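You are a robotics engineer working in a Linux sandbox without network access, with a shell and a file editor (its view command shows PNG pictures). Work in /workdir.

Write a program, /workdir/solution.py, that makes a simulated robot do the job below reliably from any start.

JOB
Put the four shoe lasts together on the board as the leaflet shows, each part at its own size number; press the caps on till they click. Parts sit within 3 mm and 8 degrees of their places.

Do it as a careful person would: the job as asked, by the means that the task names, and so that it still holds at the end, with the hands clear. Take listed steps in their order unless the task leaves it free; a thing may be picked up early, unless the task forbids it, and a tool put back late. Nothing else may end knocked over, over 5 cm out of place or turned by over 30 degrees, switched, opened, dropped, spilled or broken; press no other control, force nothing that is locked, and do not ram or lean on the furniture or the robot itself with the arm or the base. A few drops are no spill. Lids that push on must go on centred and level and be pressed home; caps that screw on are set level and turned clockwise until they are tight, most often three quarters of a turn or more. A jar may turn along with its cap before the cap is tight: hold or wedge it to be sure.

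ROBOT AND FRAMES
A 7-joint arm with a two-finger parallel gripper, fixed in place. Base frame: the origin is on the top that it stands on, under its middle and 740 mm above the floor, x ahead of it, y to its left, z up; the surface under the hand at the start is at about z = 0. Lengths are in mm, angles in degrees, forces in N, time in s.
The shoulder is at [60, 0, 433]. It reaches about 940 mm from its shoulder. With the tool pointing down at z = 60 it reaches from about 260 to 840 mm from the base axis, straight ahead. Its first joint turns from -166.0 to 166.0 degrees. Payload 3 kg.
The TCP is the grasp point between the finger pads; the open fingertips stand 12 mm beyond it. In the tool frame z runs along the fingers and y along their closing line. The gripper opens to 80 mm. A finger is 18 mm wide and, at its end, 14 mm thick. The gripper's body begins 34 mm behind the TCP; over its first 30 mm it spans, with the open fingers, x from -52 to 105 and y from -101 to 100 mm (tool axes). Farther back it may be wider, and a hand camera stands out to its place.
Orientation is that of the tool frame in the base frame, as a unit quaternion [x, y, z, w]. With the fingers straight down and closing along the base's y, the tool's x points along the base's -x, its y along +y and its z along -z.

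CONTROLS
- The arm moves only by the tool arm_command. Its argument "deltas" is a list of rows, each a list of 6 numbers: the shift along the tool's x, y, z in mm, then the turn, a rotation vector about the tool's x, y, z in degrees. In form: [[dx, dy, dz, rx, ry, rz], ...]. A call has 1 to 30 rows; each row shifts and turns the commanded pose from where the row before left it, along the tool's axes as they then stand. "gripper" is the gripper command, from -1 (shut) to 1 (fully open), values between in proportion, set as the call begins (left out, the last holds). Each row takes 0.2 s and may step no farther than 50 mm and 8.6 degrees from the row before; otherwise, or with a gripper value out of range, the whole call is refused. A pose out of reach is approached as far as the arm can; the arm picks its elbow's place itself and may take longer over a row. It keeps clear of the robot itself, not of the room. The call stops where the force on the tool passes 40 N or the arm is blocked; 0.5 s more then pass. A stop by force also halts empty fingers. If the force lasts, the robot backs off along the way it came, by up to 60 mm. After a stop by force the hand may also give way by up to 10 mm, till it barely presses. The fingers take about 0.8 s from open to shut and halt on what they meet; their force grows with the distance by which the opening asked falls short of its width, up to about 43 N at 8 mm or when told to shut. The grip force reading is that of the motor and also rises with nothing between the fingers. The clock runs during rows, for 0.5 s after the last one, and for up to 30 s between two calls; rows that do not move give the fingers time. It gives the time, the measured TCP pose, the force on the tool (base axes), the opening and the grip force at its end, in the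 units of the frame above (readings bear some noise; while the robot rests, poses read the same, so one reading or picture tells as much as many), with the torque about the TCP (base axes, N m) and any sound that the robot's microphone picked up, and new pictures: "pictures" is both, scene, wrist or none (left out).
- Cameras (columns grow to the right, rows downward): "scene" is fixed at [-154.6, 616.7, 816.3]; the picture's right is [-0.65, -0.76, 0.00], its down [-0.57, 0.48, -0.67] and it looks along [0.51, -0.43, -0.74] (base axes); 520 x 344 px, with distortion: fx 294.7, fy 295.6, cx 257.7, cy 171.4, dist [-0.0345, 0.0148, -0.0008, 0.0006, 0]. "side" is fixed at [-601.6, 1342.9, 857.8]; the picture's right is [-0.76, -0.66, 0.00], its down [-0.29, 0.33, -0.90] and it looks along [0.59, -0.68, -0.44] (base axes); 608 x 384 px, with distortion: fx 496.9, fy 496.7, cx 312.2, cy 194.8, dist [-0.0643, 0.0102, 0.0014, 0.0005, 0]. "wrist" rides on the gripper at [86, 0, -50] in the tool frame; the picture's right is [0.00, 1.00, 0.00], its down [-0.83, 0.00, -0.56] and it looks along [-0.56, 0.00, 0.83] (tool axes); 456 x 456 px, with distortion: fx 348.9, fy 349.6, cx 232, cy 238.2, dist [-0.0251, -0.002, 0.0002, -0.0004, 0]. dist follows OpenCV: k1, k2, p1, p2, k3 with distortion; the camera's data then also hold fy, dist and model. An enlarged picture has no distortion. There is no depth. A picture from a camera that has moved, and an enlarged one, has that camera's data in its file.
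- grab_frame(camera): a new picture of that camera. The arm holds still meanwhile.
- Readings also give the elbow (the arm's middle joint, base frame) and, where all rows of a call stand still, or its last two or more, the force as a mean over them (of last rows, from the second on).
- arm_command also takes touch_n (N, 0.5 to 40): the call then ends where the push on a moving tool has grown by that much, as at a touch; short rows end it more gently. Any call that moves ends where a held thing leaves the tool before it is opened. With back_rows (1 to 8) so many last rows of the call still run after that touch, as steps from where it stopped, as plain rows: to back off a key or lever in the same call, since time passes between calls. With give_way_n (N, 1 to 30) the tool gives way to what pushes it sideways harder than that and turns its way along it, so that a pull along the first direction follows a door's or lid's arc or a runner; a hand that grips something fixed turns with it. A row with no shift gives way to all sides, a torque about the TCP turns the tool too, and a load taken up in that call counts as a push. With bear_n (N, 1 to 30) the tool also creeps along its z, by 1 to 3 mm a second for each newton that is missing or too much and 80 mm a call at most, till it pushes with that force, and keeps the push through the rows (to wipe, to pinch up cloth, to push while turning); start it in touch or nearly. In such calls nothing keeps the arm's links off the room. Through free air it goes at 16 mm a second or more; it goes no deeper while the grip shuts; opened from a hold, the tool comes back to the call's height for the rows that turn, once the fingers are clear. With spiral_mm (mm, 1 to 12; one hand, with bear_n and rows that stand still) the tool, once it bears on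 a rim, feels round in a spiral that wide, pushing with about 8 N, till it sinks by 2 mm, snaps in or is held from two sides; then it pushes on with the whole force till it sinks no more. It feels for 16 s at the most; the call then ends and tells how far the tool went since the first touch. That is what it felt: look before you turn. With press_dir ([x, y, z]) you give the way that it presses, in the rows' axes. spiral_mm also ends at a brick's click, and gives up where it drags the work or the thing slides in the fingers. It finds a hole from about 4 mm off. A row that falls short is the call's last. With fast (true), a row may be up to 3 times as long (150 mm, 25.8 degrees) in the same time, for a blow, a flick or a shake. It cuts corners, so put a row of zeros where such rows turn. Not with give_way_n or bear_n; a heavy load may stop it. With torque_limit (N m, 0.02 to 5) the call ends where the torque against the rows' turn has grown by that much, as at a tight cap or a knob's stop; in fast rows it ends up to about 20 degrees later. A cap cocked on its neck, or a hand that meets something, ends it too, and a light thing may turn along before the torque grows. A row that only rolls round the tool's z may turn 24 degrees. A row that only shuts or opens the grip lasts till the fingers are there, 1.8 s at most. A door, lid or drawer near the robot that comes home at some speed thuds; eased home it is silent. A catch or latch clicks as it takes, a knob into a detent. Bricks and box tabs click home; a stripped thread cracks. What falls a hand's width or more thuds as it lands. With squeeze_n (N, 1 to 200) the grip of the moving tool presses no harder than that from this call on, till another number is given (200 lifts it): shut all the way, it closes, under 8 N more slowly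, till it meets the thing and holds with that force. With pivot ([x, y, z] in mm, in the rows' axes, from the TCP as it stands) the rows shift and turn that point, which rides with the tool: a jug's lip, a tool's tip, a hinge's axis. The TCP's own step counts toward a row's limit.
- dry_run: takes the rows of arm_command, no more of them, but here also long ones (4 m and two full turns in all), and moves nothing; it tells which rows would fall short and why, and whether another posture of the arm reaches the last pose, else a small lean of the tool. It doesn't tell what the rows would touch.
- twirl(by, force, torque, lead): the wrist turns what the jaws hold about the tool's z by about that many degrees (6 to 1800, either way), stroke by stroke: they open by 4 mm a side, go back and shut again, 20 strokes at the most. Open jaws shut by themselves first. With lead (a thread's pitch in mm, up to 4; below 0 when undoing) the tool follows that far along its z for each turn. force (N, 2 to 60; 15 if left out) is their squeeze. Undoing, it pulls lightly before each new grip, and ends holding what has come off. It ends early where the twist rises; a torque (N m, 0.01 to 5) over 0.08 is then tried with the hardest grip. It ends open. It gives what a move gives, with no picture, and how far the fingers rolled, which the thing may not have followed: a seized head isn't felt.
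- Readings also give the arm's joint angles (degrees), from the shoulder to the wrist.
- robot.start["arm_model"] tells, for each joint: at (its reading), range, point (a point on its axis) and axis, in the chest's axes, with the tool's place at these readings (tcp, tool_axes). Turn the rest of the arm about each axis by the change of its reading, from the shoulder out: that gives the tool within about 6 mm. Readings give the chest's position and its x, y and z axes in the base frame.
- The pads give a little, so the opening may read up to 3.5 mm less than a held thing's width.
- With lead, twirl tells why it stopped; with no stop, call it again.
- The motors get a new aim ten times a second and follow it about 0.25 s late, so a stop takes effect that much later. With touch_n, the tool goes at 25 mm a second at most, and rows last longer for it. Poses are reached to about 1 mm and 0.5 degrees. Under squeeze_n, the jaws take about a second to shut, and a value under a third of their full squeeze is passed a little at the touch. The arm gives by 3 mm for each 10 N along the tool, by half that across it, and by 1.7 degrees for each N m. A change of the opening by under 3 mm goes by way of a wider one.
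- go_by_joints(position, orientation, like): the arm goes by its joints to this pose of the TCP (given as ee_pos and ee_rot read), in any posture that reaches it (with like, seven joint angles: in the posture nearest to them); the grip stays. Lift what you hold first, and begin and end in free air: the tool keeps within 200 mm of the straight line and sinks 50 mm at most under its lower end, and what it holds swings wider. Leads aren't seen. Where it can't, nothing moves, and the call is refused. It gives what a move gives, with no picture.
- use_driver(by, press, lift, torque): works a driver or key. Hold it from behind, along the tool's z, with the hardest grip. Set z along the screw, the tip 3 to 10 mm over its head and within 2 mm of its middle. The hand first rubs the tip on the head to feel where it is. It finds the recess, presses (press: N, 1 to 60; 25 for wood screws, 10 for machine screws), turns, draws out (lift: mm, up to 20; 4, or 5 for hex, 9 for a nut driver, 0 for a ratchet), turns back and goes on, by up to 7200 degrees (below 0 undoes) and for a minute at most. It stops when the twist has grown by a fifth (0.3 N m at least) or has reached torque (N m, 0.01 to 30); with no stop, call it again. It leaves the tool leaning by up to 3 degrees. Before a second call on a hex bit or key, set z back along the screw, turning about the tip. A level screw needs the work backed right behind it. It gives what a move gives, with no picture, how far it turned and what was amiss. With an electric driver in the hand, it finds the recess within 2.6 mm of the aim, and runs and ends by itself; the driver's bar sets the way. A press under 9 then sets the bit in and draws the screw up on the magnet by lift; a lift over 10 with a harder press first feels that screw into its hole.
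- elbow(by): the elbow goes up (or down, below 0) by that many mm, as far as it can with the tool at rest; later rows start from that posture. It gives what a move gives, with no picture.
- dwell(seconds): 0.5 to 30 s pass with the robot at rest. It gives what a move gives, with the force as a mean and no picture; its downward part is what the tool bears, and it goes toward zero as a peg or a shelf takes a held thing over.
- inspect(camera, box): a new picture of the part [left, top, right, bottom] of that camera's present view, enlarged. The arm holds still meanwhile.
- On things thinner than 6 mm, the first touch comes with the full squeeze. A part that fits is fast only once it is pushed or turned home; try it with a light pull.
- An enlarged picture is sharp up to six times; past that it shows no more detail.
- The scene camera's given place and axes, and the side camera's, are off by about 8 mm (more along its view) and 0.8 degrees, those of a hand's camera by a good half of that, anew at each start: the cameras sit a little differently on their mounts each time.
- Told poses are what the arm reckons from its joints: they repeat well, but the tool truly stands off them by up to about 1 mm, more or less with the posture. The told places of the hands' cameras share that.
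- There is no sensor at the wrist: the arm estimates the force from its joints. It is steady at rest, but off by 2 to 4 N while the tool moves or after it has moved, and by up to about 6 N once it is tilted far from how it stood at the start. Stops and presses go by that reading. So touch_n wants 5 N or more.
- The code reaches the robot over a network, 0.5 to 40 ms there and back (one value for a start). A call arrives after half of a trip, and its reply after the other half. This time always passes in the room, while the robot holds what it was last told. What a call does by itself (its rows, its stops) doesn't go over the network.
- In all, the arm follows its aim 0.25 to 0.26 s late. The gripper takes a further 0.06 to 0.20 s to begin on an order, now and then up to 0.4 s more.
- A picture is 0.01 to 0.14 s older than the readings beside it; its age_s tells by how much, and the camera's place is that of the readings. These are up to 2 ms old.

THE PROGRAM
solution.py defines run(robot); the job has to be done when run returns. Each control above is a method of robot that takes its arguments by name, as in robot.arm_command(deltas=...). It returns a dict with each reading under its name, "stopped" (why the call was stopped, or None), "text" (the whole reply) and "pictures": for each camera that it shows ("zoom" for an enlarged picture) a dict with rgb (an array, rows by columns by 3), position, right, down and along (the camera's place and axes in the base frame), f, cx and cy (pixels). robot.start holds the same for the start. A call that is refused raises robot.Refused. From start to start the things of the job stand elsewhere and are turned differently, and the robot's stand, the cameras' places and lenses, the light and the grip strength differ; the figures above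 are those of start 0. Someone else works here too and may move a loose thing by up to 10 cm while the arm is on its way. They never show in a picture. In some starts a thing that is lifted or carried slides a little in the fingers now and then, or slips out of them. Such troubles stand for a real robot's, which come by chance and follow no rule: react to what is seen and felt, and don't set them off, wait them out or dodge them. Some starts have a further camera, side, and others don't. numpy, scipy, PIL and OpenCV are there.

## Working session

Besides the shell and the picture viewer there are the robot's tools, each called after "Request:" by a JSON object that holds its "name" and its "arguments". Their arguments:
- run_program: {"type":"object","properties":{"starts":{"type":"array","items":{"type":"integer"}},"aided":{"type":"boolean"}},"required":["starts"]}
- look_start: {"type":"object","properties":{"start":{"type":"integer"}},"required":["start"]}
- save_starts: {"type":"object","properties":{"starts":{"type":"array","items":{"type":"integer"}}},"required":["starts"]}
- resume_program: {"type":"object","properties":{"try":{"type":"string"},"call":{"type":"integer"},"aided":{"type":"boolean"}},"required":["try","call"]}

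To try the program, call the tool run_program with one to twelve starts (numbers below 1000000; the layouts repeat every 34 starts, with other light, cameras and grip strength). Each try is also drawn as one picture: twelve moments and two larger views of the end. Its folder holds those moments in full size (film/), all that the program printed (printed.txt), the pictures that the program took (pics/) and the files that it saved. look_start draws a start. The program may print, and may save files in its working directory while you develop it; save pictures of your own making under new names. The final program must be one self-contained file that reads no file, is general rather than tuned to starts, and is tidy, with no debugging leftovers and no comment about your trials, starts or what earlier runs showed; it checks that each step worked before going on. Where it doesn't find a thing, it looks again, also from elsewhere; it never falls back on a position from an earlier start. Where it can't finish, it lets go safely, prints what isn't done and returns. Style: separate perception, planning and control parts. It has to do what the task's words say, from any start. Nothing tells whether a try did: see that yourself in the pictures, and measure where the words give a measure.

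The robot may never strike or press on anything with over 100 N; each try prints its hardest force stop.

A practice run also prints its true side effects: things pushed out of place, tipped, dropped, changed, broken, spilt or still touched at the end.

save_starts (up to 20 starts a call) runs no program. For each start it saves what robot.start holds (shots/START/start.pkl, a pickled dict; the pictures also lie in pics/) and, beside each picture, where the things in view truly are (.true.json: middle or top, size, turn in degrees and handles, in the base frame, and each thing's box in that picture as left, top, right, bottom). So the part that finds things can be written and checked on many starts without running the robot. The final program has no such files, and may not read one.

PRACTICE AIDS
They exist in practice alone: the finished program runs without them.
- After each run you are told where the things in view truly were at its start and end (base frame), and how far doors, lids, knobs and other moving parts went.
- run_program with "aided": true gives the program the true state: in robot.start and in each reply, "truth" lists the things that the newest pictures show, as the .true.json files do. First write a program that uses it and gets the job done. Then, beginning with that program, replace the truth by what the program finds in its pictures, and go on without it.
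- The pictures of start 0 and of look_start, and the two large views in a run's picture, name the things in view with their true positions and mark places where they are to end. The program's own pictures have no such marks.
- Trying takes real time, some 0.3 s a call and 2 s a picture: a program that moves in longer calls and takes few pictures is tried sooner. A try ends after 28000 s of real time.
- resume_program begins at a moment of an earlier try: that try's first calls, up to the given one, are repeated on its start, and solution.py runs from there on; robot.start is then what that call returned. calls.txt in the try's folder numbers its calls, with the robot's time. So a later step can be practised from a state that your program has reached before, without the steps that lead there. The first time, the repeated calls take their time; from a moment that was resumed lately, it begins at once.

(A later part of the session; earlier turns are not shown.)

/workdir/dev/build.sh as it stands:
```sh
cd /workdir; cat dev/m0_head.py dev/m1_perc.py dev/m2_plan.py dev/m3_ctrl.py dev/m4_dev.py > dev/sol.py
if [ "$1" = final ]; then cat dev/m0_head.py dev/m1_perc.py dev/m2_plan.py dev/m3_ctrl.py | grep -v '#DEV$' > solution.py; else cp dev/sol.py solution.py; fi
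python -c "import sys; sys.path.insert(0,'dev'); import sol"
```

```bash
cd /workdir; sed -n 283,330p runs/044_start3413/log.txt | cut -c1-220; echo; sed -n 50,64p runs/044_start3412/log.txt | cut -c1-220; echo; sed -n 166,178p runs/044_start3412/log.txt | cut -c1-220; echo; sed -n 203,246p runs/044_start3430/log.txt | cut -c1-220
```

```text
 at grasp [-3.05  2.7  -0.   -0.   -0.    0.  ] 0.83 1.00
 width 19.30 20.00 26.30
 CARRY follow cap 27 5.9s z 128 mean 120 off 0 from [454. 403. 115.] to [ 404. -110.  129.] [ 26. -35. -91.] [ -1.   4. -22.]
  [view 98 t=441.2]
 in hand [-0.61  0.21  0.95 -0.03 -0.06  0.  ] 0.77 0.48 19.30
 seat [-0.86 -1.06 -0.   -0.   -0.   -0.  ] 0.94 1.00
 pressed [-2.17  0.91 -0.44  0.32  0.55 -0.24] [0.9, 1.0, 23.2] 
  [view 99 t=444.5]
 in hand [-0.01 -0.   -0.18 -0.23 -0.65 -0.  ] 0.60 0.49 19.30
 seat [ 0.38 -0.6  -0.   -0.   -0.   -0.  ] 0.95 1.00
 pressed [-0.16  0.33 -4.72 -0.09  0.09  0.11] [-4.9, -0.5, 19.7] 
  [view 100 t=447.8]
 in hand [-0.15  0.05  0.25 -0.06 -0.16  0.  ] 0.55 0.51 19.30
 seat [ 0.05  0.85 -0.   -0.   -0.   -0.  ] 0.95 1.00
 pressed [ 0.61 -0.34 -4.66  0.27  0.38 -0.12] [-5.0, 3.2, 25.0] 
TROUBLE cap 27: it does not click
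  [view 101 t=451.3]
 in hand [  1.11  -0.4   -1.43  -4.09 -11.24  -0.  ] 0.64 0.49 19.30
 CARRY follow cap 27 5.0s z 110 mean 109 off -89 from [ 403. -109.  109.] to [ 380. -309.  110.] [  1.   4. -22.] [-45.  46.  84.]
 set down cap 27 [ 380.35 -309.      1.68] 46.02 tilt 2.88 lean 9.99
  [view 102 t=462.4]
 relax [ 17.3  35.8 -47.9 140.2  42.7  26.8  87.9] [ 394.9 -297.6  136.1]
  [swing 1.5 1.5]
  [swing 1.6 1.5]
  [view 103 t=470.1]
search cap 27 [ 380.11 -309.12    7.17] False [ 374.3  -312.14    5.5 ]
  [view 104 t=471.5]
  [view 105 t=475.1]
  [view 106 t=481.3]
 identify cap 27 0.67 (np.float64(0.0), array([ 373.63, -311.95,   -0.  ]))
take cap 27 [ 373.63 -311.95   -0.  ] tilt 0.00 cost 0.00 lean 0.00 t 485.50
  [view 107 t=485.5]
 hover [ 0.37 -0.52 -0.   -0.   -0.    0.  ] 0.87 1.00 [-50.7  24.9   3.8 145.4 -10.    9.8   2.6]
  [view 108 t=491.6]
 at grasp [ 0.7   0.03 -0.    0.    0.    0.  ] 0.89 1.00
 width 19.30 20.00 26.30
  [view 109 t=497.4]
 in hand [ 0.03  0.   -0.41  0.67  0.79 -0.  ] 0.84 0.48 19.30
 seat [ 0.88  0.84 -0.    0.    0.   -0.  ] 0.94 1.00
 pressed [ 0.38 -0.41 -1.48 -0.37 -0.44 -0.12] [-6.2, -1.8, 21.0] heard: snap
  [view 110 t=503.0]
  follow heel 27 [ 0.21 -1.11  0.    0.    0.   -0.28] 0.97 0.41
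  follow cap 27 [-0.46  0.25 -0.   -0.    0.    0.  ] 0.95 1.00
 confirm cap 27 True [   0.16   -0.21   -0.      0.     -0.   -139.72] 0.26
  [view 111 t=506.5]
  follow heel 21 [-0.45  0.57  0.   -0.   -0.    0.58] 0.92 0.41
 confirm heel 21 True [ 0.2   0.45 -0.    0.    0.    1.61] 0.40
  follow heel 21 [ 0.14 -0.02  0.   -0.   -0.   -0.03] 0.92 0.40

 width 38.30 39.58 32.50
 CARRY follow heel 23 2.2s z 135 mean 132 off -111 from [194. 337. 135.] to [337. 127. 130.] [ 0. -4. 84.] [ -2. -13.  34.]
  [view 18 t=91.2]
 in hand [-0.17 -0.59 -0.05 -0.17  0.24 -0.29] 0.97 0.29 38.30
  [view 19 t=92.5]
 in hand [ 0.22 -0.19  0.32  0.05 -0.11 -0.14] 0.99 0.39 38.30
 board [-1.33 -0.29  0.    0.    0.   -0.01] [ 27.7  27.5  -5.9 164.6 -12.  -12.   34. ]
  [view 20 t=95.3]
 in hand [ 0.04 -0.    0.09  0.14  0.05 -0.05] 0.95 0.49 38.30
 seated [-0.46  0.06  0.48 -0.08 -0.16 -0.2 ] [0.8, 2.1, 0.7]
 STOP [ 27.  35.  -5. 161. -12. -16.  33.] [340.4, 125.7, 48.0] [1.5, -1.1, -1.2] 38.30 stopped in row 2: the force on the tool passed its limit at 40 N (the 
 down [-0.46  0.74  0.44 -0.09 -0.16  0.25] [1.5, -1.1, -1.2]
  [view 21 t=99.3]
  follow heel 23 [-0.23  0.06 -0.    0.    0.    0.59] 0.98 0.81
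 confirm heel 23 True [-1.57 -0.23 -0.    0.    0.    0.59] 1.66

 at grasp [-0.33 -0.52  0.    0.   -0.   -0.02] 0.99 0.60
 width 41.40 43.35 33.10
 CARRY follow heel 27 3.4s z 138 mean 135 off 25 from [ 255. -481.  139.] to [342. -57. 133.] [ -3.   4. -92.] [  0.  10. -18.]
  [view 54 t=314.2]
 in hand [ 0.99 -0.3   1.95 -0.08 -1.15 -0.19] 0.99 0.23 41.40
  [view 55 t=315.4]
 in hand [-0.9  -0.49 -1.49 -0.05  1.25 -0.28] 0.99 0.38 41.40
 board [-1.7  -0.02  0.    0.    0.    0.03] [-15.   26.9   5.2 167.8   8.4 -15.7 -18.2]
 STOP [-14.  34.   4. 164.   8. -18. -19.] [345.7, -58.2, 53.4] [0.0, -0.5, -2.4] 41.40 stopped in row 2: the force on the tool passed its limit at 40 N (the 
  [view 56 t=318.6]
 in hand [-0.05 -0.07  0.03  0.02  0.04 -0.05] 1.00 0.51 41.40
 seated [ 0.08  0.09  0.03  0.08 -0.1   0.07] [0.0, -0.5, -2.4]
 down [-0.22  0.35  0.37  0.13  0.03 -0.04] [0.7, -0.2, -2.1]

 width 49.50 51.34 40.10
 CARRY follow forepart 25 8.7s z 128 mean 125 off -10 from [200. 469. 128.] to [291.  59. 123.] [-29.  38.  34.] [ -29.  -47. -175.]
  [view 69 t=325.8]
 in hand [ 8.3   0.66 -5.66  0.19 -4.49 -0.25] 0.68 0.52 45.20
  [view 70 t=327.3]
 in hand [-0.02  0.08 -0.37  0.09 -0.38  0.02] 0.66 0.51 45.20
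  follow heel 25 [-1.75  0.97 -0.   -0.    0.   -0.12] 0.90 0.67
  [view 71 t=328.8]
  [view 72 t=329.8]
  [view 73 t=330.8]
 STOP [  42.   28.  -35.  168.  -51.  -24. -165.] [323.7, 90.3, 103.3] [0.6, -1.0, -0.9] 45.20 stopped in row 2: the force on the tool changed by as much as was aske
  [view 74 t=331.8]
 in hand [-4.4  -0.42 -5.18  0.21 -9.37  0.51] 0.72 0.39 45.20
 entry [-4.24 -1.01  1.09  0.26 -9.29  0.67] [0.6, -1.0, -0.9] askew [ 0.5  -0.11 49.3  -0.    0.   -0.16]
 STOP [  43.   29.  -36.  168.  -51.  -26. -165.] [322.7, 89.2, 102.3] [0.8, -0.4, 0.2] 45.00 stopped in row 1: the force on the tool changed by as much as was aske
  [view 75 t=333.4]
 in hand [-0.69 -0.02  0.97  0.12  0.12  0.14] 0.76 0.38 45.00
 binds [-3.84 -1.47 50.46  0.15 -8.52  0.7 ]
 STOP [  10.   29.   -2.  174.  -16.  -33. -202.] [319.8, 82.2, 96.8] [-0.3, -1.9, -0.8] 45.00 ); short by 19.0 mm and 1.0 degrees)
joints allow a turn about the too
  [view 76 t=335.2]
 in hand [-0.2  -0.04  0.31  0.09  0.1   0.12] 0.73 0.37 45.00
 binds [-0.93  1.59 47.55 -0.07 -2.49  0.21]
 STOP [  10.   29.   -1.  174.  -15.  -32. -203.] [319.8, 82.3, 96.9] [0.2, -2.3, 1.1] 45.00 shoulder); short by 5.0 mm and 5.0 degrees)
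joints allow a turn about 
  [view 77 t=336.5]
 in hand [-0.22 -0.05  0.12  0.06  0.01  0.1 ] 0.74 0.35 45.00
 binds [-1.35  1.3  47.8  -0.01 -2.65  0.26]
 STOP [   8.   29.    0.  174.  -14.  -33. -204.] [320.7, 82.2, 97.1] [-0.2, -0.9, 1.2] 45.00 shoulder); short by 4.0 mm and 3.0 degrees)
joints allow a turn about 
TROUBLE forepart 25: the arm stopped: out of reach
 STOP [  36.   25.  -32.  174.  -42.  -32. -178.] [321.2, 83.0, 122.7] [-0.6, 1.6, -1.2] 45.00 bot's body; short by 16.0 mm and 0.0 degrees)
joints allow a turn abou
  [view 78 t=339.1]
 in hand [-0.54 -0.12 -0.15 -0.01 -0.26  0.16] 0.75 0.41 45.00
 DRY [  35.7   25.1  -32.1  173.7  -42.1  -31.9 -178.1] 17 [115.2  440.49  33.88] would fall short: row 1, 2, 3, 4 (row 1: the arm would meet the robot's body; short by 22.0 mm and 0.0 degrees; another posture of the arm
 CARRY follow forepart 25 5.5s z 154 mean 148 off -38 from [313.  77. 108.] to [107. 443. 123.] [ -32.  -42. -178.] [ 28. -61. -38.]
 set down forepart 25 [144.07 437.4    0.  ] 174.00 tilt 0.00 lean 14.26
 STOP [ 59.  40.  19. 132. -78.  26. -24.] [117.0, 440.8, 50.3] [1.7, -1.1, 0.2] 26.00 stopped in row 1: the force on the tool passed its limit at 40 N (the 
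  [view 79 t=350.5]
 relax [ 53.4  24.4  30.  140.5 -59.2  30.6 -37.3] [ 93.2 444.3 141.7]
  [swing 1.4 1.5]
  [swing 1.5 1.5]
  [view 80 t=358.0]
```

```bash
cd /workdir; sed -n 295,340p dev/m3_ctrl.py
```

```text
            raise Trouble("it is not between the fingers")

    def close_on(self, thing, grasp):
        """From the stand-off, go in and close the fingers on the thing."""
        arm = self.arm
        log("take", thing, thing.pose[:3, 3], "tilt", tilt_of(thing.pose), "cost", grasp.cost, "lean", 180 - tilt_of(grasp.at(thing.pose)), "t", arm.reply["time"])  #DEV
        self.check_before_taking(thing, grasp)
        tool = grasp.at(thing.pose)
        arm.grip(grasp.opening)
        arm.move([backed_off(tool), tool @ shift(z=-70)])
        arm.move([tool], touch_n=12)
        self.check_before_closing(thing)
        in_hand = inverse(grasp.tool)
        in_hand[[0, 2], 3] = (inverse(arm.pose) @ thing.pose)[[0, 2], 3]
        arm.grip(0.0)
        log(" width", arm.opening, grasp.width, arm.reply["gripper_force"])  #DEV
        if arm.opening < EMPTY or abs(arm.opening - grasp.width) > 12:
            raise Trouble("the fingers did not close on it")
        self.held, self.in_hand, self.way_back = thing, in_hand, []
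        self.scene.note_table([thing])

    def take(self, thing, grasp):
        """From the stand-off, grip the thing and lift it."""
        self.close_on(thing, grasp)
        self.arm.withdraw(lift(thing, grasp.at(thing.pose), grasp.width, Obstacles(self.scene, without=[thing])))

    def shove(self, thing):
        """Slide a thing out of a tight place with the shut fingers. Returns whether there was a way to."""
        arm = self.arm
        arm.grip(0.0)
        shove = self.first_in_reach(shoves(self.scene, thing), lambda one: approach(one.start)[::2] + one.way(3))
        if shove:
            log("shove", thing, shove.start[:3, 3], shove.slide, shove.dragging, "lean", 180 - tilt_of(shove.start), "t", arm.reply["time"])  #DEV
            thing.tried.append(inverse(thing.pose) @ shove.start)
            arm.move([shove.start @ shift(z=-60)])
            arm.move([shove.start], touch_n=12)
            if shove.dragging:
                arm.follow([shift(z=-2 * SHOVE_GAP) @ shove.start], touch_n=8)
                log(" bears", arm.pose[:3, 3], arm.reply["contact_force"])  #DEV
                arm.drag(shove.slide)
            else:
                arm.follow([shift(*shove.slide) @ shove.start], touch_n=20)
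            log(" slid", arm.pose[:3, 3], arm.reply["contact_force"])  #DEV
            thing.lose(upset=True, near=thing.centre + (arm.pose - shove.start)[:3, 3] * [1, 1, 0])
            arm.withdraw([backed_off(arm.pose)])
        return bool(shove)
```

```bash
cd /workdir; sh dev/build.sh final; grep -n "DEV" solution.py; awk 'length>120' solution.py; grep -n "log(\|keep(\|dump(\|open(" solution.py; python -m pyflakes solution.py 2>&1 | head; python -c "import solution; print('ok')"; wc -l solution.py; mkdir -p dev/old8; cp dev/m*.py dev/old8/; cp solution.py dev/old8/solution.py
```

```text
600:                          lambda paper, ground: np.clip(np.log(paper.min(axis=-1) / ground.min(axis=-1)), -0.4, 0.4))
616:                     lambda table, wall: np.minimum(np.abs(np.log(table / wall)).max(axis=-1), 0.4),
639:        fall = np.tanh(np.linalg.norm(np.log((smooth[:, 5:-11] + 12) / (smooth[:, 11:-5] + 12)), axis=2) / 0.5)
934:            bare &= np.abs(np.log((ring[:, 1] + 8) / (np.median(ring[:, 1]) + 8))) < 0.3
935:            bare &= np.abs(np.log((ring + 8) / (np.median(view.rgb[blob], axis=0) + 8))).max(axis=1) > 0.3
python3.13: No module named pyflakes
ok
2207 solution.py
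```

Request:
{"name": "run_program", "arguments": {"starts": [3435,3436,3437,3438,3439,3440,3441,3442,3443,3444,3445,3446]}}

```text
start 3435: the program ran to its end; ended at 506 s after 433 calls; force stops 0; side effects: none; picture: runs/045_start3435/film.png
truly, at the start (base frame, mm): heel block middle [231.0, -313.0, 30.0], turned 52.0 degrees; last forepart middle [267.0, 588.0, 25.0], turned 81.0 degrees; heel block middle [336.0, 452.0, 32.0], turned -129.0 degrees; last forepart middle [294.0, -178.0, 27.0], turned 82.0 degrees; heel block middle [171.0, -207.0, 33.0], turned 99.0 degrees; last forepart middle [458.0, 564.0, 28.0], turned -6.0 degrees; heel block middle [29.0, 421.0, 35.0], turned -11.0 degrees; last forepart middle [254.0, -91.0, 30.0], turned -94.0 degrees; size cap middle [140.0, 593.0, 6.0], turned 11.0 degrees; size cap middle [385.0, -238.0, 6.0], turned -90.0 degrees; size cap middle [538.0, -110.0, 6.0], turned 139.0 degrees; size cap middle [360.0, 585.0, 6.0], turned 99.0 degrees
truly, at the end (base frame, mm): heel block middle [338.0, 318.0, 44.0], turned -90.0 degrees; last forepart middle [272.0, 319.0, 39.0], turned -90.0 degrees; heel block middle [340.0, 226.0, 46.0], turned -89.0 degrees; last forepart middle [268.0, 227.0, 41.0], turned -90.0 degrees; heel block middle [344.0, 134.0, 47.0], turned -90.0 degrees; last forepart middle [264.0, 135.0, 42.0], turned -90.0 degrees; heel block middle [346.0, 42.0, 49.0], turned -90.0 degrees; last forepart middle [259.0, 43.0, 44.0], turned -90.0 degrees; size cap middle [343.0, 318.0, 75.0], turned 21.0 degrees; size cap middle [346.0, 226.0, 78.0], turned -49.0 degrees; size cap middle [350.0, 134.0, 81.0], turned 69.0 degrees; size cap middle [353.0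, 42.0, 84.0], turned 39.0 degrees; leaflet middle [546.0, 185.0, 133.0], turned -90.0 degrees
heel 23: the arm stopped: stopped in row 5: the held thing left the tool; the commanded pose is now the measured one
forepart 21: the arm stopped: stopped in row 16: the held thing left the tool; the commanded pose is now the measured one
forepart 27: the arm stopped: the held thing left the tool; the commanded pose is now the measured one
All four lasts are together.

start 3436: the program ran to its end; ended at 436 s after 383 calls; force stops 0; side effects: none; picture: runs/045_start3436/film.png
truly, at the start (base frame, mm): heel block middle [451.0, -171.0, 30.0], turned -165.0 degrees; last forepart middle [91.0, 523.0, 25.0], turned -174.0 degrees; heel block middle [-131.0, 394.0, 32.0], turned -111.0 degrees; last forepart middle [571.0, 31.0, 27.0], turned 164.0 degrees; heel block middle [587.0, 173.0, 33.0], turned -64.0 degrees; last forepart middle [-44.0, 628.0, 28.0], turned 12.0 degrees; heel block middle [2.0, 373.0, 35.0], turned -42.0 degrees; last forepart middle [372.0, 26.0, 30.0], turned -62.0 degrees; size cap middle [123.0, 751.0, 6.0], turned 110.0 degrees; size cap middle [491.0, 144.0, 6.0], turned -126.0 degrees; size cap middle [691.0, 139.0, 6.0], turned -75.0 degrees; size cap middle [-20.0, 458.0, 6.0], turned -84.0 degrees; leaflet middle [406.0, 407.0, 133.0], turned -45.0 degrees
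truly, at the end (base frame, mm): heel block middle [155.0, 393.0, 44.0], turned -45.0 degrees; last forepart middle [109.0, 347.0, 39.0], turned -45.0 degrees; heel block middle [222.0, 330.0, 46.0], turned -45.0 degrees; last forepart middle [170.0, 280.0, 41.0], turned -45.0 degrees; heel block middle [290.0, 267.0, 47.0], turned -45.0 degrees; last forepart middle [232.0, 212.0, 42.0], turned -45.0 degrees; heel block middle [356.0, 204.0, 49.0], turned -45.0 degrees; last forepart middle [295.0, 144.0, 44.0], turned -45.0 degrees; size cap middle [159.0, 397.0, 75.0], turned 93.0 degrees; size cap middle [226.0, 334.0, 78.0], turned -152.0 degrees; size cap middle [294.0, 272.0, 81.0], turned 140.0 degrees; size cap middle [361.0, 209.0, 84.0], turned -99.0 degrees; leaflet middle [406.0, 407.0, 133.0], turned -45.0 degrees
All four lasts are together.

start 3437: the program ran to its end; ended at 531 s after 458 calls; force stops 0; side effects: none; picture: runs/045_start3437/film.png
truly, at the start (base frame, mm): heel block middle [324.0, -475.0, 30.0], turned -152.0 degrees; last forepart middle [351.0, 351.0, 25.0], turned -27.0 degrees; heel block middle [220.0, 211.0, 32.0], turned 63.0 degrees; last forepart middle [419.0, -370.0, 27.0], turned -95.0 degrees; heel block middle [132.0, -365.0, 33.0], turned -99.0 degrees; last forepart middle [44.0, 256.0, 28.0], turned -8.0 degrees; heel block middle [212.0, 439.0, 35.0], turned 52.0 degrees; last forepart middle [320.0, -280.0, 30.0], turned -98.0 degrees; size cap middle [441.0, 336.0, 6.0], turned 52.0 degrees; size cap middle [474.0, -265.0, 6.0], turned -11.0 degrees; size cap middle [498.0, -219.0, 6.0], turned -162.0 degrees; size cap middle [538.0, 334.0, 6.0], turned 90.0 degrees
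truly, at the end (base frame, mm): heel block middle [338.0, 118.0, 44.0], turned -90.0 degrees; last forepart middle [272.0, 118.0, 39.0], turned -90.0 degrees; heel block middle [340.0, 26.0, 46.0], turned -90.0 degrees; last forepart middle [269.0, 27.0, 41.0], turned -90.0 degrees; heel block middle [343.0, -66.0, 47.0], turned -90.0 degrees; last forepart middle [263.0, -65.0, 42.0], turned -90.0 degrees; heel block middle [346.0, -158.0, 49.0], turned -90.0 degrees; last forepart middle [260.0, -157.0, 44.0], turned -90.0 degrees; size cap middle [343.0, 118.0, 75.0], turned 173.0 degrees; size cap middle [346.0, 26.0, 78.0], turned -60.0 degrees; size cap middle [350.0, -66.0, 81.0], turned -63.0 degrees; size cap middle [353.0, -158.0, 84.0], turned -180.0 degrees; leaflet middle [536.0, 31.0, 133.0], turned -89.0 degrees
forepart 25: it has shifted in the fingers
cap 21: the arm stopped: stopped in row 11: the held thing left the tool; the commanded pose is now the measured one
All four lasts are together.

start 3438: the program ran to its end; ended at 459 s after 414 calls; force stops 0; side effects: none; picture: runs/045_start3438/film.png
truly, at the start (base frame, mm): heel block middle [248.0, -424.0, 30.0], turned 133.0 degrees; last forepart middle [405.0, 166.0, 25.0], turned -53.0 degrees; heel block middle [398.0, 281.0, 32.0], turned -51.0 degrees; last forepart middle [451.0, -454.0, 27.0], turned -153.0 degrees; heel block middle [123.0, -300.0, 33.0], turned -16.0 degrees; last forepart middle [302.0, 409.0, 28.0], turned -100.0 degrees; heel block middle [252.0, 286.0, 35.0], turned -1.0 degrees; last forepart middle [387.0, -332.0, 30.0], turned -104.0 degrees; size cap middle [521.0, 422.0, 6.0], turned -129.0 degrees; size cap middle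 [257.0, -499.0, 6.0], turned 101.0 degrees; size cap middle [179.0, -373.0, 6.0], turned 50.0 degrees; size cap middle [501.0, 225.0, 6.0], turned 148.0 degrees; leaflet middle [589.0, -47.0, 133.0], turned -90.0 degrees
truly, at the end (base frame, mm): heel block middle [388.0, 68.0, 44.0], turned -89.0 degrees; last forepart middle [321.0, 69.0, 39.0], turned -90.0 degrees; heel block middle [390.0, -24.0, 46.0], turned -90.0 degrees; last forepart middle [319.0, -23.0, 41.0], turned -90.0 degrees; heel block middle [393.0, -116.0, 47.0], turned -91.0 degrees; last forepart middle [314.0, -115.0, 42.0], turned -90.0 degrees; heel block middle [397.0, -208.0, 49.0], turned -89.0 degrees; last forepart middle [309.0, -207.0, 44.0], turned -90.0 degrees; size cap middle [394.0, 68.0, 75.0], turned 76.0 degrees; size cap middle [396.0, -24.0, 78.0], turned 0.0 degrees; size cap middle [400.0, -116.0, 81.0], turned -15.0 degrees; size cap middle [404.0, -208.0, 84.0], turned -170.0 degrees; leaflet middle [589.0, -47.0, 133.0], turned -90.0 degrees
heel 27: the arm stopped: stopped in row 5: the held thing left the tool; the commanded pose is now the measured one
forepart 21: the arm stopped: stopped in row 3: the force on the tool changed by as much as was asked; the commanded pose now lies on the row's line, as far along as the tool got
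forepart 25: the arm stopped: stopped in row 5: the held thing left the tool; the commanded pose is now the measured one
All four lasts are together.

start 3439: the program ran to its end; ended at 579 s after 537 calls; force stops 0; side effects: none; picture: runs/045_start3439/film.png
truly, at the start (base frame, mm): heel block middle [309.0, -251.0, 30.0], turned -125.0 degrees; last forepart middle [402.0, 426.0, 25.0], turned 158.0 degrees; heel block middle [197.0, 544.0, 32.0], turned -10.0 degrees; last forepart middle [500.0, -361.0, 27.0], turned -67.0 degrees; heel block middle [218.0, -211.0, 33.0], turned -40.0 degrees; last forepart middle [488.0, 590.0, 28.0], turned -13.0 degrees; heel block middle [148.0, 354.0, 35.0], turned -86.0 degrees; last forepart middle [468.0, -129.0, 30.0], turned 111.0 degrees; size cap middle [627.0, 418.0, 6.0], turned 122.0 degrees; size cap middle [292.0, -313.0, 6.0], turned 139.0 degrees; size cap middle [247.0, 361.0, 6.0], turned 42.0 degrees
truly, at the end (base frame, mm): heel block middle [388.0, 268.0, 44.0], turned -91.0 degrees; last forepart middle [322.0, 270.0, 39.0], turned -90.0 degrees; heel block middle [390.0, 176.0, 46.0], turned -90.0 degrees; last forepart middle [318.0, 177.0, 41.0], turned -90.0 degrees; heel block middle [394.0, 84.0, 47.0], turned -90.0 degrees; last forepart middle [314.0, 84.0, 42.0], turned -89.0 degrees; heel block middle [396.0, -8.0, 49.0], turned -90.0 degrees; last forepart middle [311.0, -7.0, 44.0], turned -90.0 degrees; size cap middle [394.0, 268.0, 75.0], turned -16.0 degrees; size cap middle [396.0, 176.0, 78.0], turned -81.0 degrees; size cap middle [400.0, 84.0, 81.0], turned 127.0 degrees; size cap middle [403.0, -8.0, 84.0], turned -167.0 degrees;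 leaflet middle [582.0, 155.0, 133.0], turned -88.0 degrees
forepart 21: it does not go into the dovetail
cap 21: the arm stopped: stopped in row 22: the held thing left the tool; the commanded pose is now the measured one
All four lasts are together.

start 3440: the program ran to its end; ended at 412 s after 351 calls; force stops 0; side effects: none; picture: runs/045_start3440/film.png
truly, at the start (base frame, mm): heel block middle [189.0, -335.0, 30.0], turned -95.0 degrees; last forepart middle [455.0, 173.0, 25.0], turned -108.0 degrees; heel block middle [294.0, 163.0, 32.0], turned -98.0 degrees; last forepart middle [389.0, -498.0, 27.0], turned -88.0 degrees; heel block middle [78.0, -487.0, 33.0], turned -133.0 degrees; last forepart middle [514.0, 387.0, 28.0], turned 62.0 degrees; heel block middle [264.0, 390.0, 35.0], turned -36.0 degrees; last forepart middle [386.0, -387.0, 30.0], turned 29.0 degrees; size cap middle [348.0, 484.0, 6.0], turned -25.0 degrees; size cap middle [195.0, -436.0, 6.0], turned -74.0 degrees; size cap middle [571.0, -482.0, 6.0], turned 108.0 degrees; size cap middle [450.0, 279.0, 6.0], turned 34.0 degrees; leaflet middle [586.0, -166.0, 133.0], turned -94.0 degrees
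truly, at the end (base frame, mm): heel block middle [388.0, 68.0, 44.0], turned -90.0 degrees; last forepart middle [323.0, 69.0, 39.0], turned -89.0 degrees; heel block middle [391.0, -24.0, 46.0], turned -90.0 degrees; last forepart middle [319.0, -22.0, 41.0], turned -90.0 degrees; heel block middle [394.0, -116.0, 47.0], turned -90.0 degrees; last forepart middle [314.0, -114.0, 42.0], turned -90.0 degrees; heel block middle [396.0, -208.0, 49.0], turned -89.0 degrees; last forepart middle [310.0, -208.0, 44.0], turned -89.0 degrees; size cap middle [394.0, 68.0, 75.0], turned -116.0 degrees; size cap middle [397.0, -24.0, 78.0], turned 75.0 degrees; size cap middle [400.0, -116.0, 81.0], turned -142.0 degrees; size cap middle [403.0, -208.0, 84.0], turned -56.0 degrees; leaflet middle [586.0, -166.0, 133.0], turned -94.0 degrees
All four lasts are together.

start 3441: the program ran to its end; ended at 726 s after 580 calls; force stops 0; side effects: none; picture: runs/045_start3441/film.png
truly, at the start (base frame, mm): heel block middle [172.0, -301.0, 30.0], turned -120.0 degrees; last forepart middle [262.0, 331.0, 25.0], turned 152.0 degrees; heel block middle [579.0, 245.0, 32.0], turned -41.0 degrees; last forepart middle [468.0, -337.0, 27.0], turned 142.0 degrees; heel block middle [367.0, -451.0, 33.0], turned 102.0 degrees; last forepart middle [372.0, 463.0, 28.0], turned -105.0 degrees; heel block middle [128.0, 282.0, 35.0], turned 121.0 degrees; last forepart middle [403.0, -215.0, 30.0], turned -82.0 degrees; size cap middle [98.0, 363.0, 6.0], turned 31.0 degrees; size cap middle [268.0, -233.0, 6.0], turned -114.0 degrees; size cap middle [331.0, -390.0, 6.0], turned 41.0 degrees; size cap middle [159.0, 117.0, 6.0], turned 39.0 degrees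; leaflet middle [587.0, -47.0, 133.0], turned -92.0 degrees
truly, at the end (base frame, mm): heel block middle [388.0, 168.0, 44.0], turned -90.0 degrees; last forepart middle [321.0, 169.0, 39.0], turned -90.0 degrees; heel block middle [390.0, 76.0, 46.0], turned -90.0 degrees; last forepart middle [317.0, 77.0, 41.0], turned -90.0 degrees; heel block middle [393.0, -16.0, 47.0], turned -90.0 degrees; last forepart middle [313.0, -15.0, 42.0], turned -90.0 degrees; heel block middle [396.0, -108.0, 49.0], turned -90.0 degrees; last forepart middle [310.0, -106.0, 44.0], turned -90.0 degrees; size cap middle [393.0, 168.0, 75.0], turned -169.0 degrees; size cap middle [396.0, 76.0, 78.0], turned -24.0 degrees; size cap middle [400.0, -16.0, 81.0], turned 151.0 degrees; size cap middle [403.0, -108.0, 84.0], turned -32.0 degrees; leaflet middle [587.0, -47.0, 133.0], turned -92.0 degrees
heel 27: the arm stopped: stopped in row 28: the held thing left the tool; the commanded pose is now the measured one
heel 27: the arm stopped: stopped in row 3: the force on the tool changed by as much as was asked; the commanded pose now lies on the row's line, as far along as the tool got
heel 27: it is not between the fingers
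forepart 21: the arm stopped: stopped in row 5: the held thing left the tool; the commanded pose is now the measured one
forepart 27: the arm stopped: stopped in row 5: the held thing left the tool; the commanded pose is now the measured one
All four lasts are together.

start 3442: the program ran to its end; ended at 533 s after 450 calls; force stops 0; side effects: none; picture: runs/045_start3442/film.png
truly, at the start (base frame, mm): heel block middle [381.0, -53.0, 30.0], turned -29.0 degrees; last forepart middle [181.0, 450.0, 25.0], turned -40.0 degrees; heel block middle [94.0, 366.0, 32.0], turned -118.0 degrees; last forepart middle [745.0, 52.0, 27.0], turned -42.0 degrees; heel block middle [405.0, -152.0, 33.0], turned 110.0 degrees; last forepart middle [151.0, 550.0, 28.0], turned 133.0 degrees; heel block middle [13.0, 492.0, 35.0], turned 122.0 degrees; last forepart middle [540.0, 46.0, 30.0], turned -108.0 degrees; size cap middle [-45.0, 328.0, 6.0], turned 112.0 degrees; size cap middle [597.0, -103.0, 6.0], turned 119.0 degrees; size cap middle [639.0, -87.0, 6.0], turned -53.0 degrees; size cap middle [107.0, 680.0, 6.0], turned 38.0 degrees; leaflet middle [479.0, 357.0, 133.0], turned -45.0 degrees
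truly, at the end (base frame, mm): heel block middle [226.0, 323.0, 44.0], turned -45.0 degrees; last forepart middle [178.0, 276.0, 39.0], turned -45.0 degrees; heel block middle [293.0, 259.0, 46.0], turned -46.0 degrees; last forepart middle [240.0, 208.0, 41.0], turned -45.0 degrees; heel block middle [360.0, 196.0, 47.0], turned -46.0 degrees; last forepart middle [303.0, 142.0, 42.0], turned -45.0 degrees; heel block middle [428.0, 133.0, 49.0], turned -45.0 degrees; last forepart middle [366.0, 74.0, 44.0], turned -45.0 degrees; size cap middle [230.0, 327.0, 75.0], turned 15.0 degrees; size cap middle [298.0, 263.0, 78.0], turned 103.0 degrees; size cap middle [365.0, 201.0, 81.0], turned -137.0 degrees; size cap middle [433.0, 138.0, 84.0], turned -46.0 degrees; leaflet middle [479.0, 357.0, 133.0], turned -45.0 degrees
heel 21: the arm stopped: stopped in row 12: the held thing left the tool; the commanded pose is now the measured one
forepart 21: it is not between the fingers
forepart 27: the arm stopped: stopped in row 5: the held thing left the tool; the commanded pose is now the measured one
All four lasts are together.

start 3443: the program ran to its end; ended at 844 s after 661 calls; force stops 0; side effects: none; picture: runs/045_start3443/film.png
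truly, at the start (base frame, mm): heel block middle [623.0, -205.0, 30.0], turned 39.0 degrees; last forepart middle [-123.0, 322.0, 25.0], turned -173.0 degrees; heel block middle [-66.0, 529.0, 32.0], turned 61.0 degrees; last forepart middle [710.0, -30.0, 27.0], turned -23.0 degrees; heel block middle [327.0, -135.0, 33.0], turned 97.0 degrees; last forepart middle [152.0, 533.0, 28.0], turned -23.0 degrees; heel block middle [26.0, 355.0, 35.0], turned -86.0 degrees; last forepart middle [552.0, 57.0, 30.0], turned -66.0 degrees; size cap middle [31.0, 544.0, 6.0], turned 157.0 degrees; size cap middle [506.0, -130.0, 6.0], turned -36.0 degrees; size cap middle [518.0, -79.0, 6.0], turned 174.0 degrees; size cap middle [-12.0, 672.0, 6.0], turned -165.0 degrees
truly, at the end (base frame, mm): heel block middle [226.0, 323.0, 44.0], turned -45.0 degrees; heel block middle [294.0, 259.0, 46.0], turned -44.0 degrees; last forepart middle [242.0, 208.0, 41.0], turned -45.0 degrees; heel block middle [361.0, 196.0, 47.0], turned -45.0 degrees; last forepart middle [303.0, 141.0, 42.0], turned -45.0 degrees; heel block middle [427.0, 133.0, 49.0], turned -45.0 degrees; last forepart middle [366.0, 73.0, 44.0], turned -46.0 degrees; size cap middle [230.0, 326.0, 75.0], turned -89.0 degrees; size cap middle [298.0, 263.0, 78.0], turned 49.0 degrees; size cap middle [365.0, 201.0, 81.0], turned 89.0 degrees; size cap middle [432.0, 138.0, 84.0], turned -48.0 degrees; leaflet middle [464.0, 386.0, 133.0], turned -44.0 degrees
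heel 21: the arm stopped: stopped in row 5: the held thing left the tool; the commanded pose is now the measured one
heel 23: the arm stopped: stopped in row 5: the held thing left the tool; the commanded pose is now the measured one
heel 25: the arm stopped: stopped in row 16: the held thing left the tool; the commanded pose is now the measured one
forepart 23: the arm stopped: stopped in row 6: the held thing left the tool; the commanded pose is now the measured one
All four lasts are together.

start 3444: the program ran to its end; ended at 462 s after 409 calls; force stops 0; side effects: none; picture: runs/045_start3444/film.png
truly, at the start (base frame, mm): heel block middle [374.0, -344.0, 30.0], turned 124.0 degrees; last forepart middle [425.0, 453.0, 25.0], turned -149.0 degrees; heel block middle [318.0, 540.0, 32.0], turned -22.0 degrees; last forepart middle [420.0, -225.0, 27.0], turned -77.0 degrees; heel block middle [275.0, -238.0, 33.0], turned 11.0 degrees; last forepart middle [601.0, 525.0, 28.0], turned 147.0 degrees; heel block middle [233.0, 472.0, 35.0], turned -3.0 degrees; last forepart middle [379.0, -113.0, 30.0], turned -84.0 degrees; size cap middle [179.0, 593.0, 6.0], turned -176.0 degrees; size cap middle [256.0, -314.0, 6.0], turned -40.0 degrees; size cap middle [98.0, -212.0, 6.0], turned 140.0 degrees; size cap middle [547.0, 383.0, 6.0], turned 103.0 degrees
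truly, at the end (base frame, mm): heel block middle [388.0, 268.0, 44.0], turned -89.0 degrees; last forepart middle [322.0, 269.0, 39.0], turned -90.0 degrees; heel block middle [390.0, 176.0, 46.0], turned -89.0 degrees; last forepart middle [318.0, 176.0, 41.0], turned -90.0 degrees; heel block middle [393.0, 84.0, 47.0], turned -90.0 degrees; last forepart middle [314.0, 84.0, 42.0], turned -89.0 degrees; heel block middle [396.0, -8.0, 49.0], turned -90.0 degrees; last forepart middle [310.0, -7.0, 44.0], turned -90.0 degrees; size cap middle [393.0, 268.0, 75.0], turned -34.0 degrees; size cap middle [396.0, 176.0, 78.0], turned -169.0 degrees; size cap middle [400.0, 84.0, 81.0], turned 41.0 degrees; size cap middle [403.0, -8.0, 84.0], turned 91.0 degrees; leaflet middle [576.0, 60.0, 133.0], turned -92.0 degrees
forepart 27: the arm stopped: stopped in row 7: the held thing left the tool; the commanded pose is now the measured one
All four lasts are together.

start 3445: the program ran to its end; ended at 404 s after 354 calls; force stops 0; side effects: none; picture: runs/045_start3445/film.png
truly, at the start (base frame, mm): heel block middle [34.0, -434.0, 30.0], turned 95.0 degrees; last forepart middle [483.0, 88.0, 25.0], turned -105.0 degrees; heel block middle [699.0, 4.0, 32.0], turned -135.0 degrees; last forepart middle [-11.0, -261.0, 27.0], turned -150.0 degrees; heel block middle [-122.0, -339.0, 33.0], turned 145.0 degrees; last forepart middle [662.0, -99.0, 28.0], turned 37.0 degrees; heel block middle [401.0, 331.0, 35.0], turned 174.0 degrees; last forepart middle [98.0, -572.0, 30.0], turned -28.0 degrees; size cap middle [403.0, 204.0, 6.0], turned -177.0 degrees; size cap middle [220.0, -521.0, 6.0], turned 141.0 degrees; size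 cap middle [159.0, -454.0, 6.0], turned -47.0 degrees; size cap middle [431.0, 165.0, 6.0], turned -111.0 degrees
truly, at the end (base frame, mm): heel block middle [464.0, -84.0, 44.0], turned -135.0 degrees; last forepart middle [417.0, -37.0, 39.0], turned -135.0 degrees; heel block middle [401.0, -152.0, 46.0], turned -135.0 degrees; last forepart middle [350.0, -99.0, 41.0], turned -135.0 degrees; heel block middle [338.0, -218.0, 47.0], turned -135.0 degrees; last forepart middle [282.0, -161.0, 42.0], turned -135.0 degrees; heel block middle [275.0, -285.0, 49.0], turned -135.0 degrees; last forepart middle [215.0, -224.0, 44.0], turned -135.0 degrees; size cap middle [468.0, -88.0, 75.0], turned 128.0 degrees; size cap middle [406.0, -156.0, 78.0], turned 86.0 degrees; size cap middle [342.0, -223.0, 81.0], turned 17.0 degrees; size cap middle [280.0, -290.0, 84.0], turned -146.0 degrees; leaflet middle [472.0, -333.0, 133.0], turned -138.0 degrees
All four lasts are together.

start 3446: the program ran to its end; ended at 526 s after 459 calls; force stops 0; side effects: none; picture: runs/045_start3446/film.png
truly, at the start (base frame, mm): heel block middle [241.0, -464.0, 30.0], turned -99.0 degrees; last forepart middle [541.0, 407.0, 25.0], turned -154.0 degrees; heel block middle [196.0, 334.0, 32.0], turned -103.0 degrees; last forepart middle [311.0, -315.0, 27.0], turned -136.0 degrees; heel block middle [101.0, -288.0, 33.0], turned 90.0 degrees; last forepart middle [260.0, 460.0, 28.0], turned -175.0 degrees; heel block middle [66.0, 423.0, 35.0], turned 147.0 degrees; last forepart middle [371.0, -143.0, 30.0], turned -84.0 degrees; size cap middle [-13.0, 462.0, 6.0], turned -120.0 degrees; size cap middle [486.0, -226.0, 6.0], turned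 -4.0 degrees; size cap middle [159.0, -143.0, 6.0], turned 117.0 degrees; size cap middle [409.0, 282.0, 6.0], turned 38.0 degrees
truly, at the end (base frame, mm): heel block middle [338.0, 218.0, 44.0], turned -89.0 degrees; last forepart middle [272.0, 218.0, 39.0], turned -89.0 degrees; heel block middle [340.0, 126.0, 46.0], turned -89.0 degrees; last forepart middle [268.0, 127.0, 41.0], turned -90.0 degrees; heel block middle [344.0, 34.0, 47.0], turned -90.0 degrees; last forepart middle [265.0, 35.0, 42.0], turned -90.0 degrees; heel block middle [346.0, -58.0, 49.0], turned -90.0 degrees; last forepart middle [260.0, -57.0, 44.0], turned -90.0 degrees; size cap middle [343.0, 218.0, 75.0], turned -138.0 degrees; size cap middle [346.0, 126.0, 78.0], turned -44.0 degrees; size cap middle [350.0, 34.0, 81.0], turned -110.0 degrees; size cap middle [353.0, -58.0, 84.0], turned 28.0 degrees; leaflet middle [551.0, 50.0, 133.0], turned -89.0 degrees
forepart 23: the arm stopped: out of reach
All four lasts are together.
```

View /workdir/runs/045_start3443/film.png

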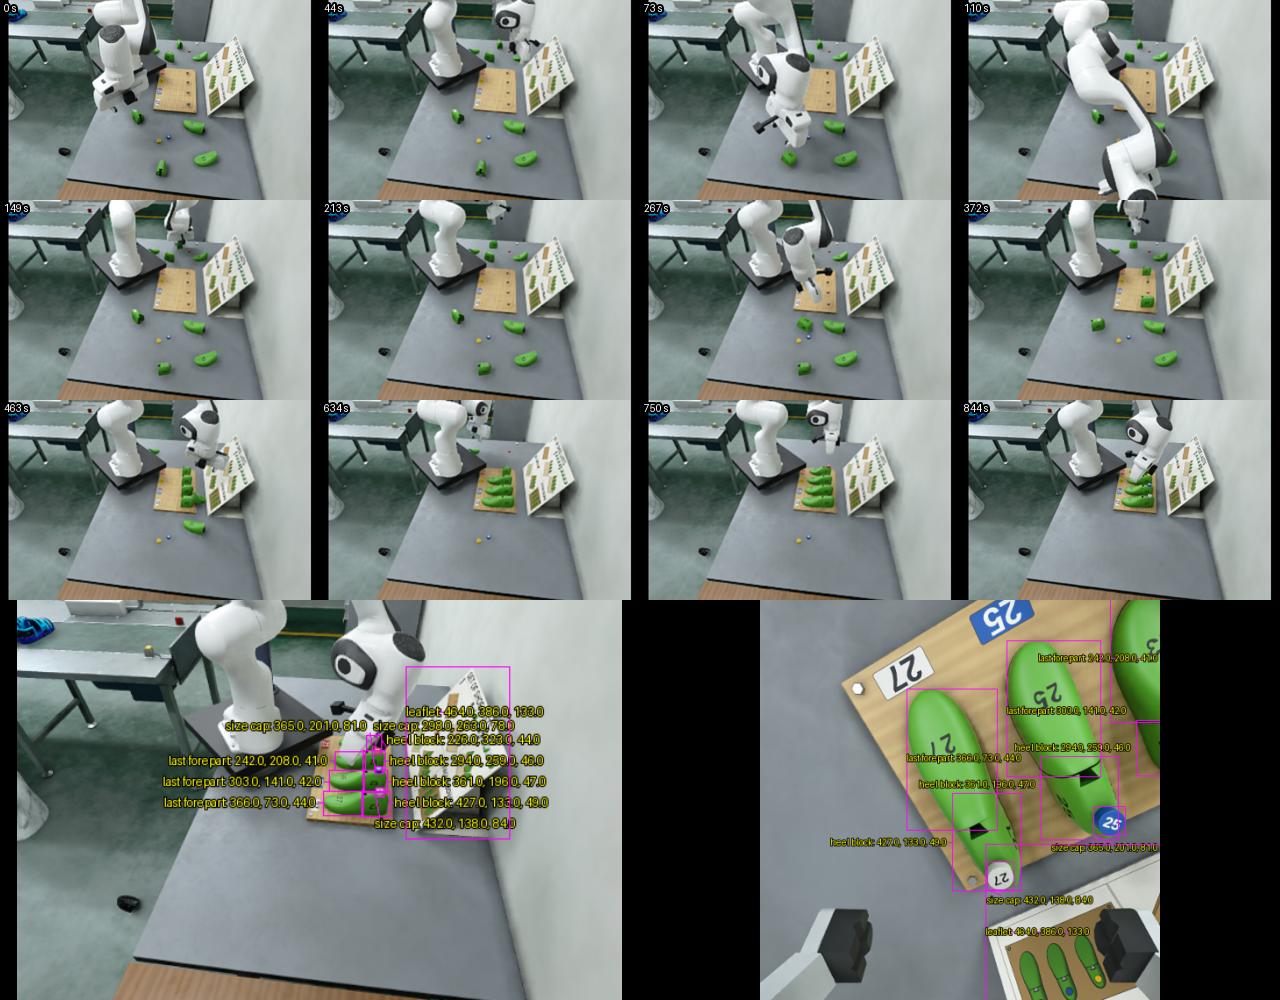

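```bash
cd /workdir; cat dev/endcheck.py; ls runs/045_start3443 runs/045_start3443/film; ls runs/045_start3443/pics | tail -8; cat runs/045_start3443/printed.txt
```

```text
import numpy as np
N=None
# per start: board yaw; heel,forepart x4 (x,y,yaw); caps (x,y)
D={
227:(-135,[(464,-84,-135),(418,-38,-135),(401,-151,-135),(350,-99,-135),(338,-218,-135),(282,-162,-135),(275,-286,-135),(214,-225,-135)],[(468,-88),(405,-155),(342,-223),(280,-291)]),
228:(-135,[(393,-156,-135),(347,-109,-135),(330,-223,-136),(280,-170,-135),(266,-289,-135),(212,-233,-135),(204,-356,-134),(143,-295,-135)],[(396,-159),(334,-227),(271,-294),(209,-361)]),
229:(-90,[N,(272,220,-90),(340,126,-90),(268,127,-90),(343,34,-90),(264,35,-90),(346,-58,-89),(260,-58,-89)],[(343,218),(346,126),(350,34),(353,-58)]),
230:(-90,[(388,218,-90),(322,219,-90),(390,126,-90),(318,127,-89),(393,34,-90),(314,35,-90),(396,-58,-90),(310,-57,-90)],[(394,218),(396,126),(400,34),(403,-58)]),
231:(-90,[(388,268,-90),(322,269,-90),(390,176,-90),(318,177,-90),(394,84,-90),(314,85,-90),(396,-8,-90),(310,-6,-90)],[(393,268),(396,176),(400,84),(403,-8)]),
232:(-45,[(156,393,-45),(108,348,-46),(223,329,-45),(170,279,-45),(290,267,-45),(233,211,-45),(357,203,-44),(296,143,-44)],[(160,397),(227,334),(294,271),(361,208)]),
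233:(-90,[(388,168,-90),(321,169,-91),(391,76,-90),(318,77,-90),(393,-16,-90),(315,-13,-90),(397,-108,-90),(311,-107,-90)],[(393,168),(397,76),(400,-16),(404,-108)]),
234:(-45,[(226,252,-45),(179,206,-45),(293,189,-44),(242,138,-45),(360,125,-45),(304,70,-45),(427,62,-44),(366,2,-45)],[(230,256),(297,193),(365,129),(432,67)]),
235:(-90,[(388,118,-90),(322,119,-90),(391,26,-90),(318,27,-90),(393,-66,-89),(314,-66,-90),(396,-158,-91),(311,-156,-90)],[(393,118),(397,26),(400,-66),(403,-158)]),
236:(-90,[(388,68,-90),(323,69,-90),(390,-24,-90),(317,-23,-90),(393,-116,-90),(315,-114,-91),(396,-208,-89),(310,-207,-90)],[(394,68),(396,-24),(400,-116),(403,-208)]),
237:(-90,[(388,218,-90),(322,219,-89),(391,126,-90),(318,127,-90),(393,34,-90),(314,36,-90),(396,-58,-90),(310,-57,-90)],[(393,218),(397,126),(399,34),(403,-58)]),
}
S=(21,23,25,27); Y=(-138,-46,46,138)
for s,(yaw,parts,caps) in D.items():
    a=np.radians(yaw-90); R=np.array([[np.cos(a),-np.sin(a)],[np.sin(a),np.cos(a)]])
    pegs=np.array([(-0.24*z*20/3,y) for z,y in zip(S,Y)])
    o=(np.array(caps)-pegs@R.T).mean(0)      # the caps stand right over the pegs
    e=[];r=[]
    for k,p in enumerate(parts):
        if p is None: continue
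        L=S[k//2]*20/3; nom=(-0.2*L,Y[k//2]) if k%2==0 else ((0.6*L-9)/2,Y[k//2]-1.1)
        e.append(np.linalg.norm(np.array(p[:2])-o-R@nom)); r.append(abs(p[2]-yaw))
    print(s,'board',o.round(1),'worst part %.1f mm, %d deg'%(max(e),max(r)),'worst cap %.1f'%np.linalg.norm(np.array(caps)-pegs@R.T-o,axis=1).max())
runs/045_start3443:
calls.txt
film
film.png
pics
printed.txt
solution.py

runs/045_start3443/film:
00_0s.png
01_44s.png
02_73s.png
03_110s.png
04_149s.png
05_213s.png
06_267s.png
07_372s.png
08_463s.png
09_634s.png
10_750s.png
11_844s.png
703_wrist.json
703_wrist.png
706_wrist.json
706_wrist.png
709_wrist.json
709_wrist.png
712_wrist.json
712_wrist.png
heel 21: the arm stopped: stopped in row 5: the held thing left the tool; the commanded pose is now the measured one
heel 23: the arm stopped: stopped in row 5: the held thing left the tool; the commanded pose is now the measured one
heel 25: the arm stopped: stopped in row 16: the held thing left the tool; the commanded pose is now the measured one
forepart 23: the arm stopped: stopped in row 6: the held thing left the tool; the commanded pose is now the measured one
All four lasts are together.
```

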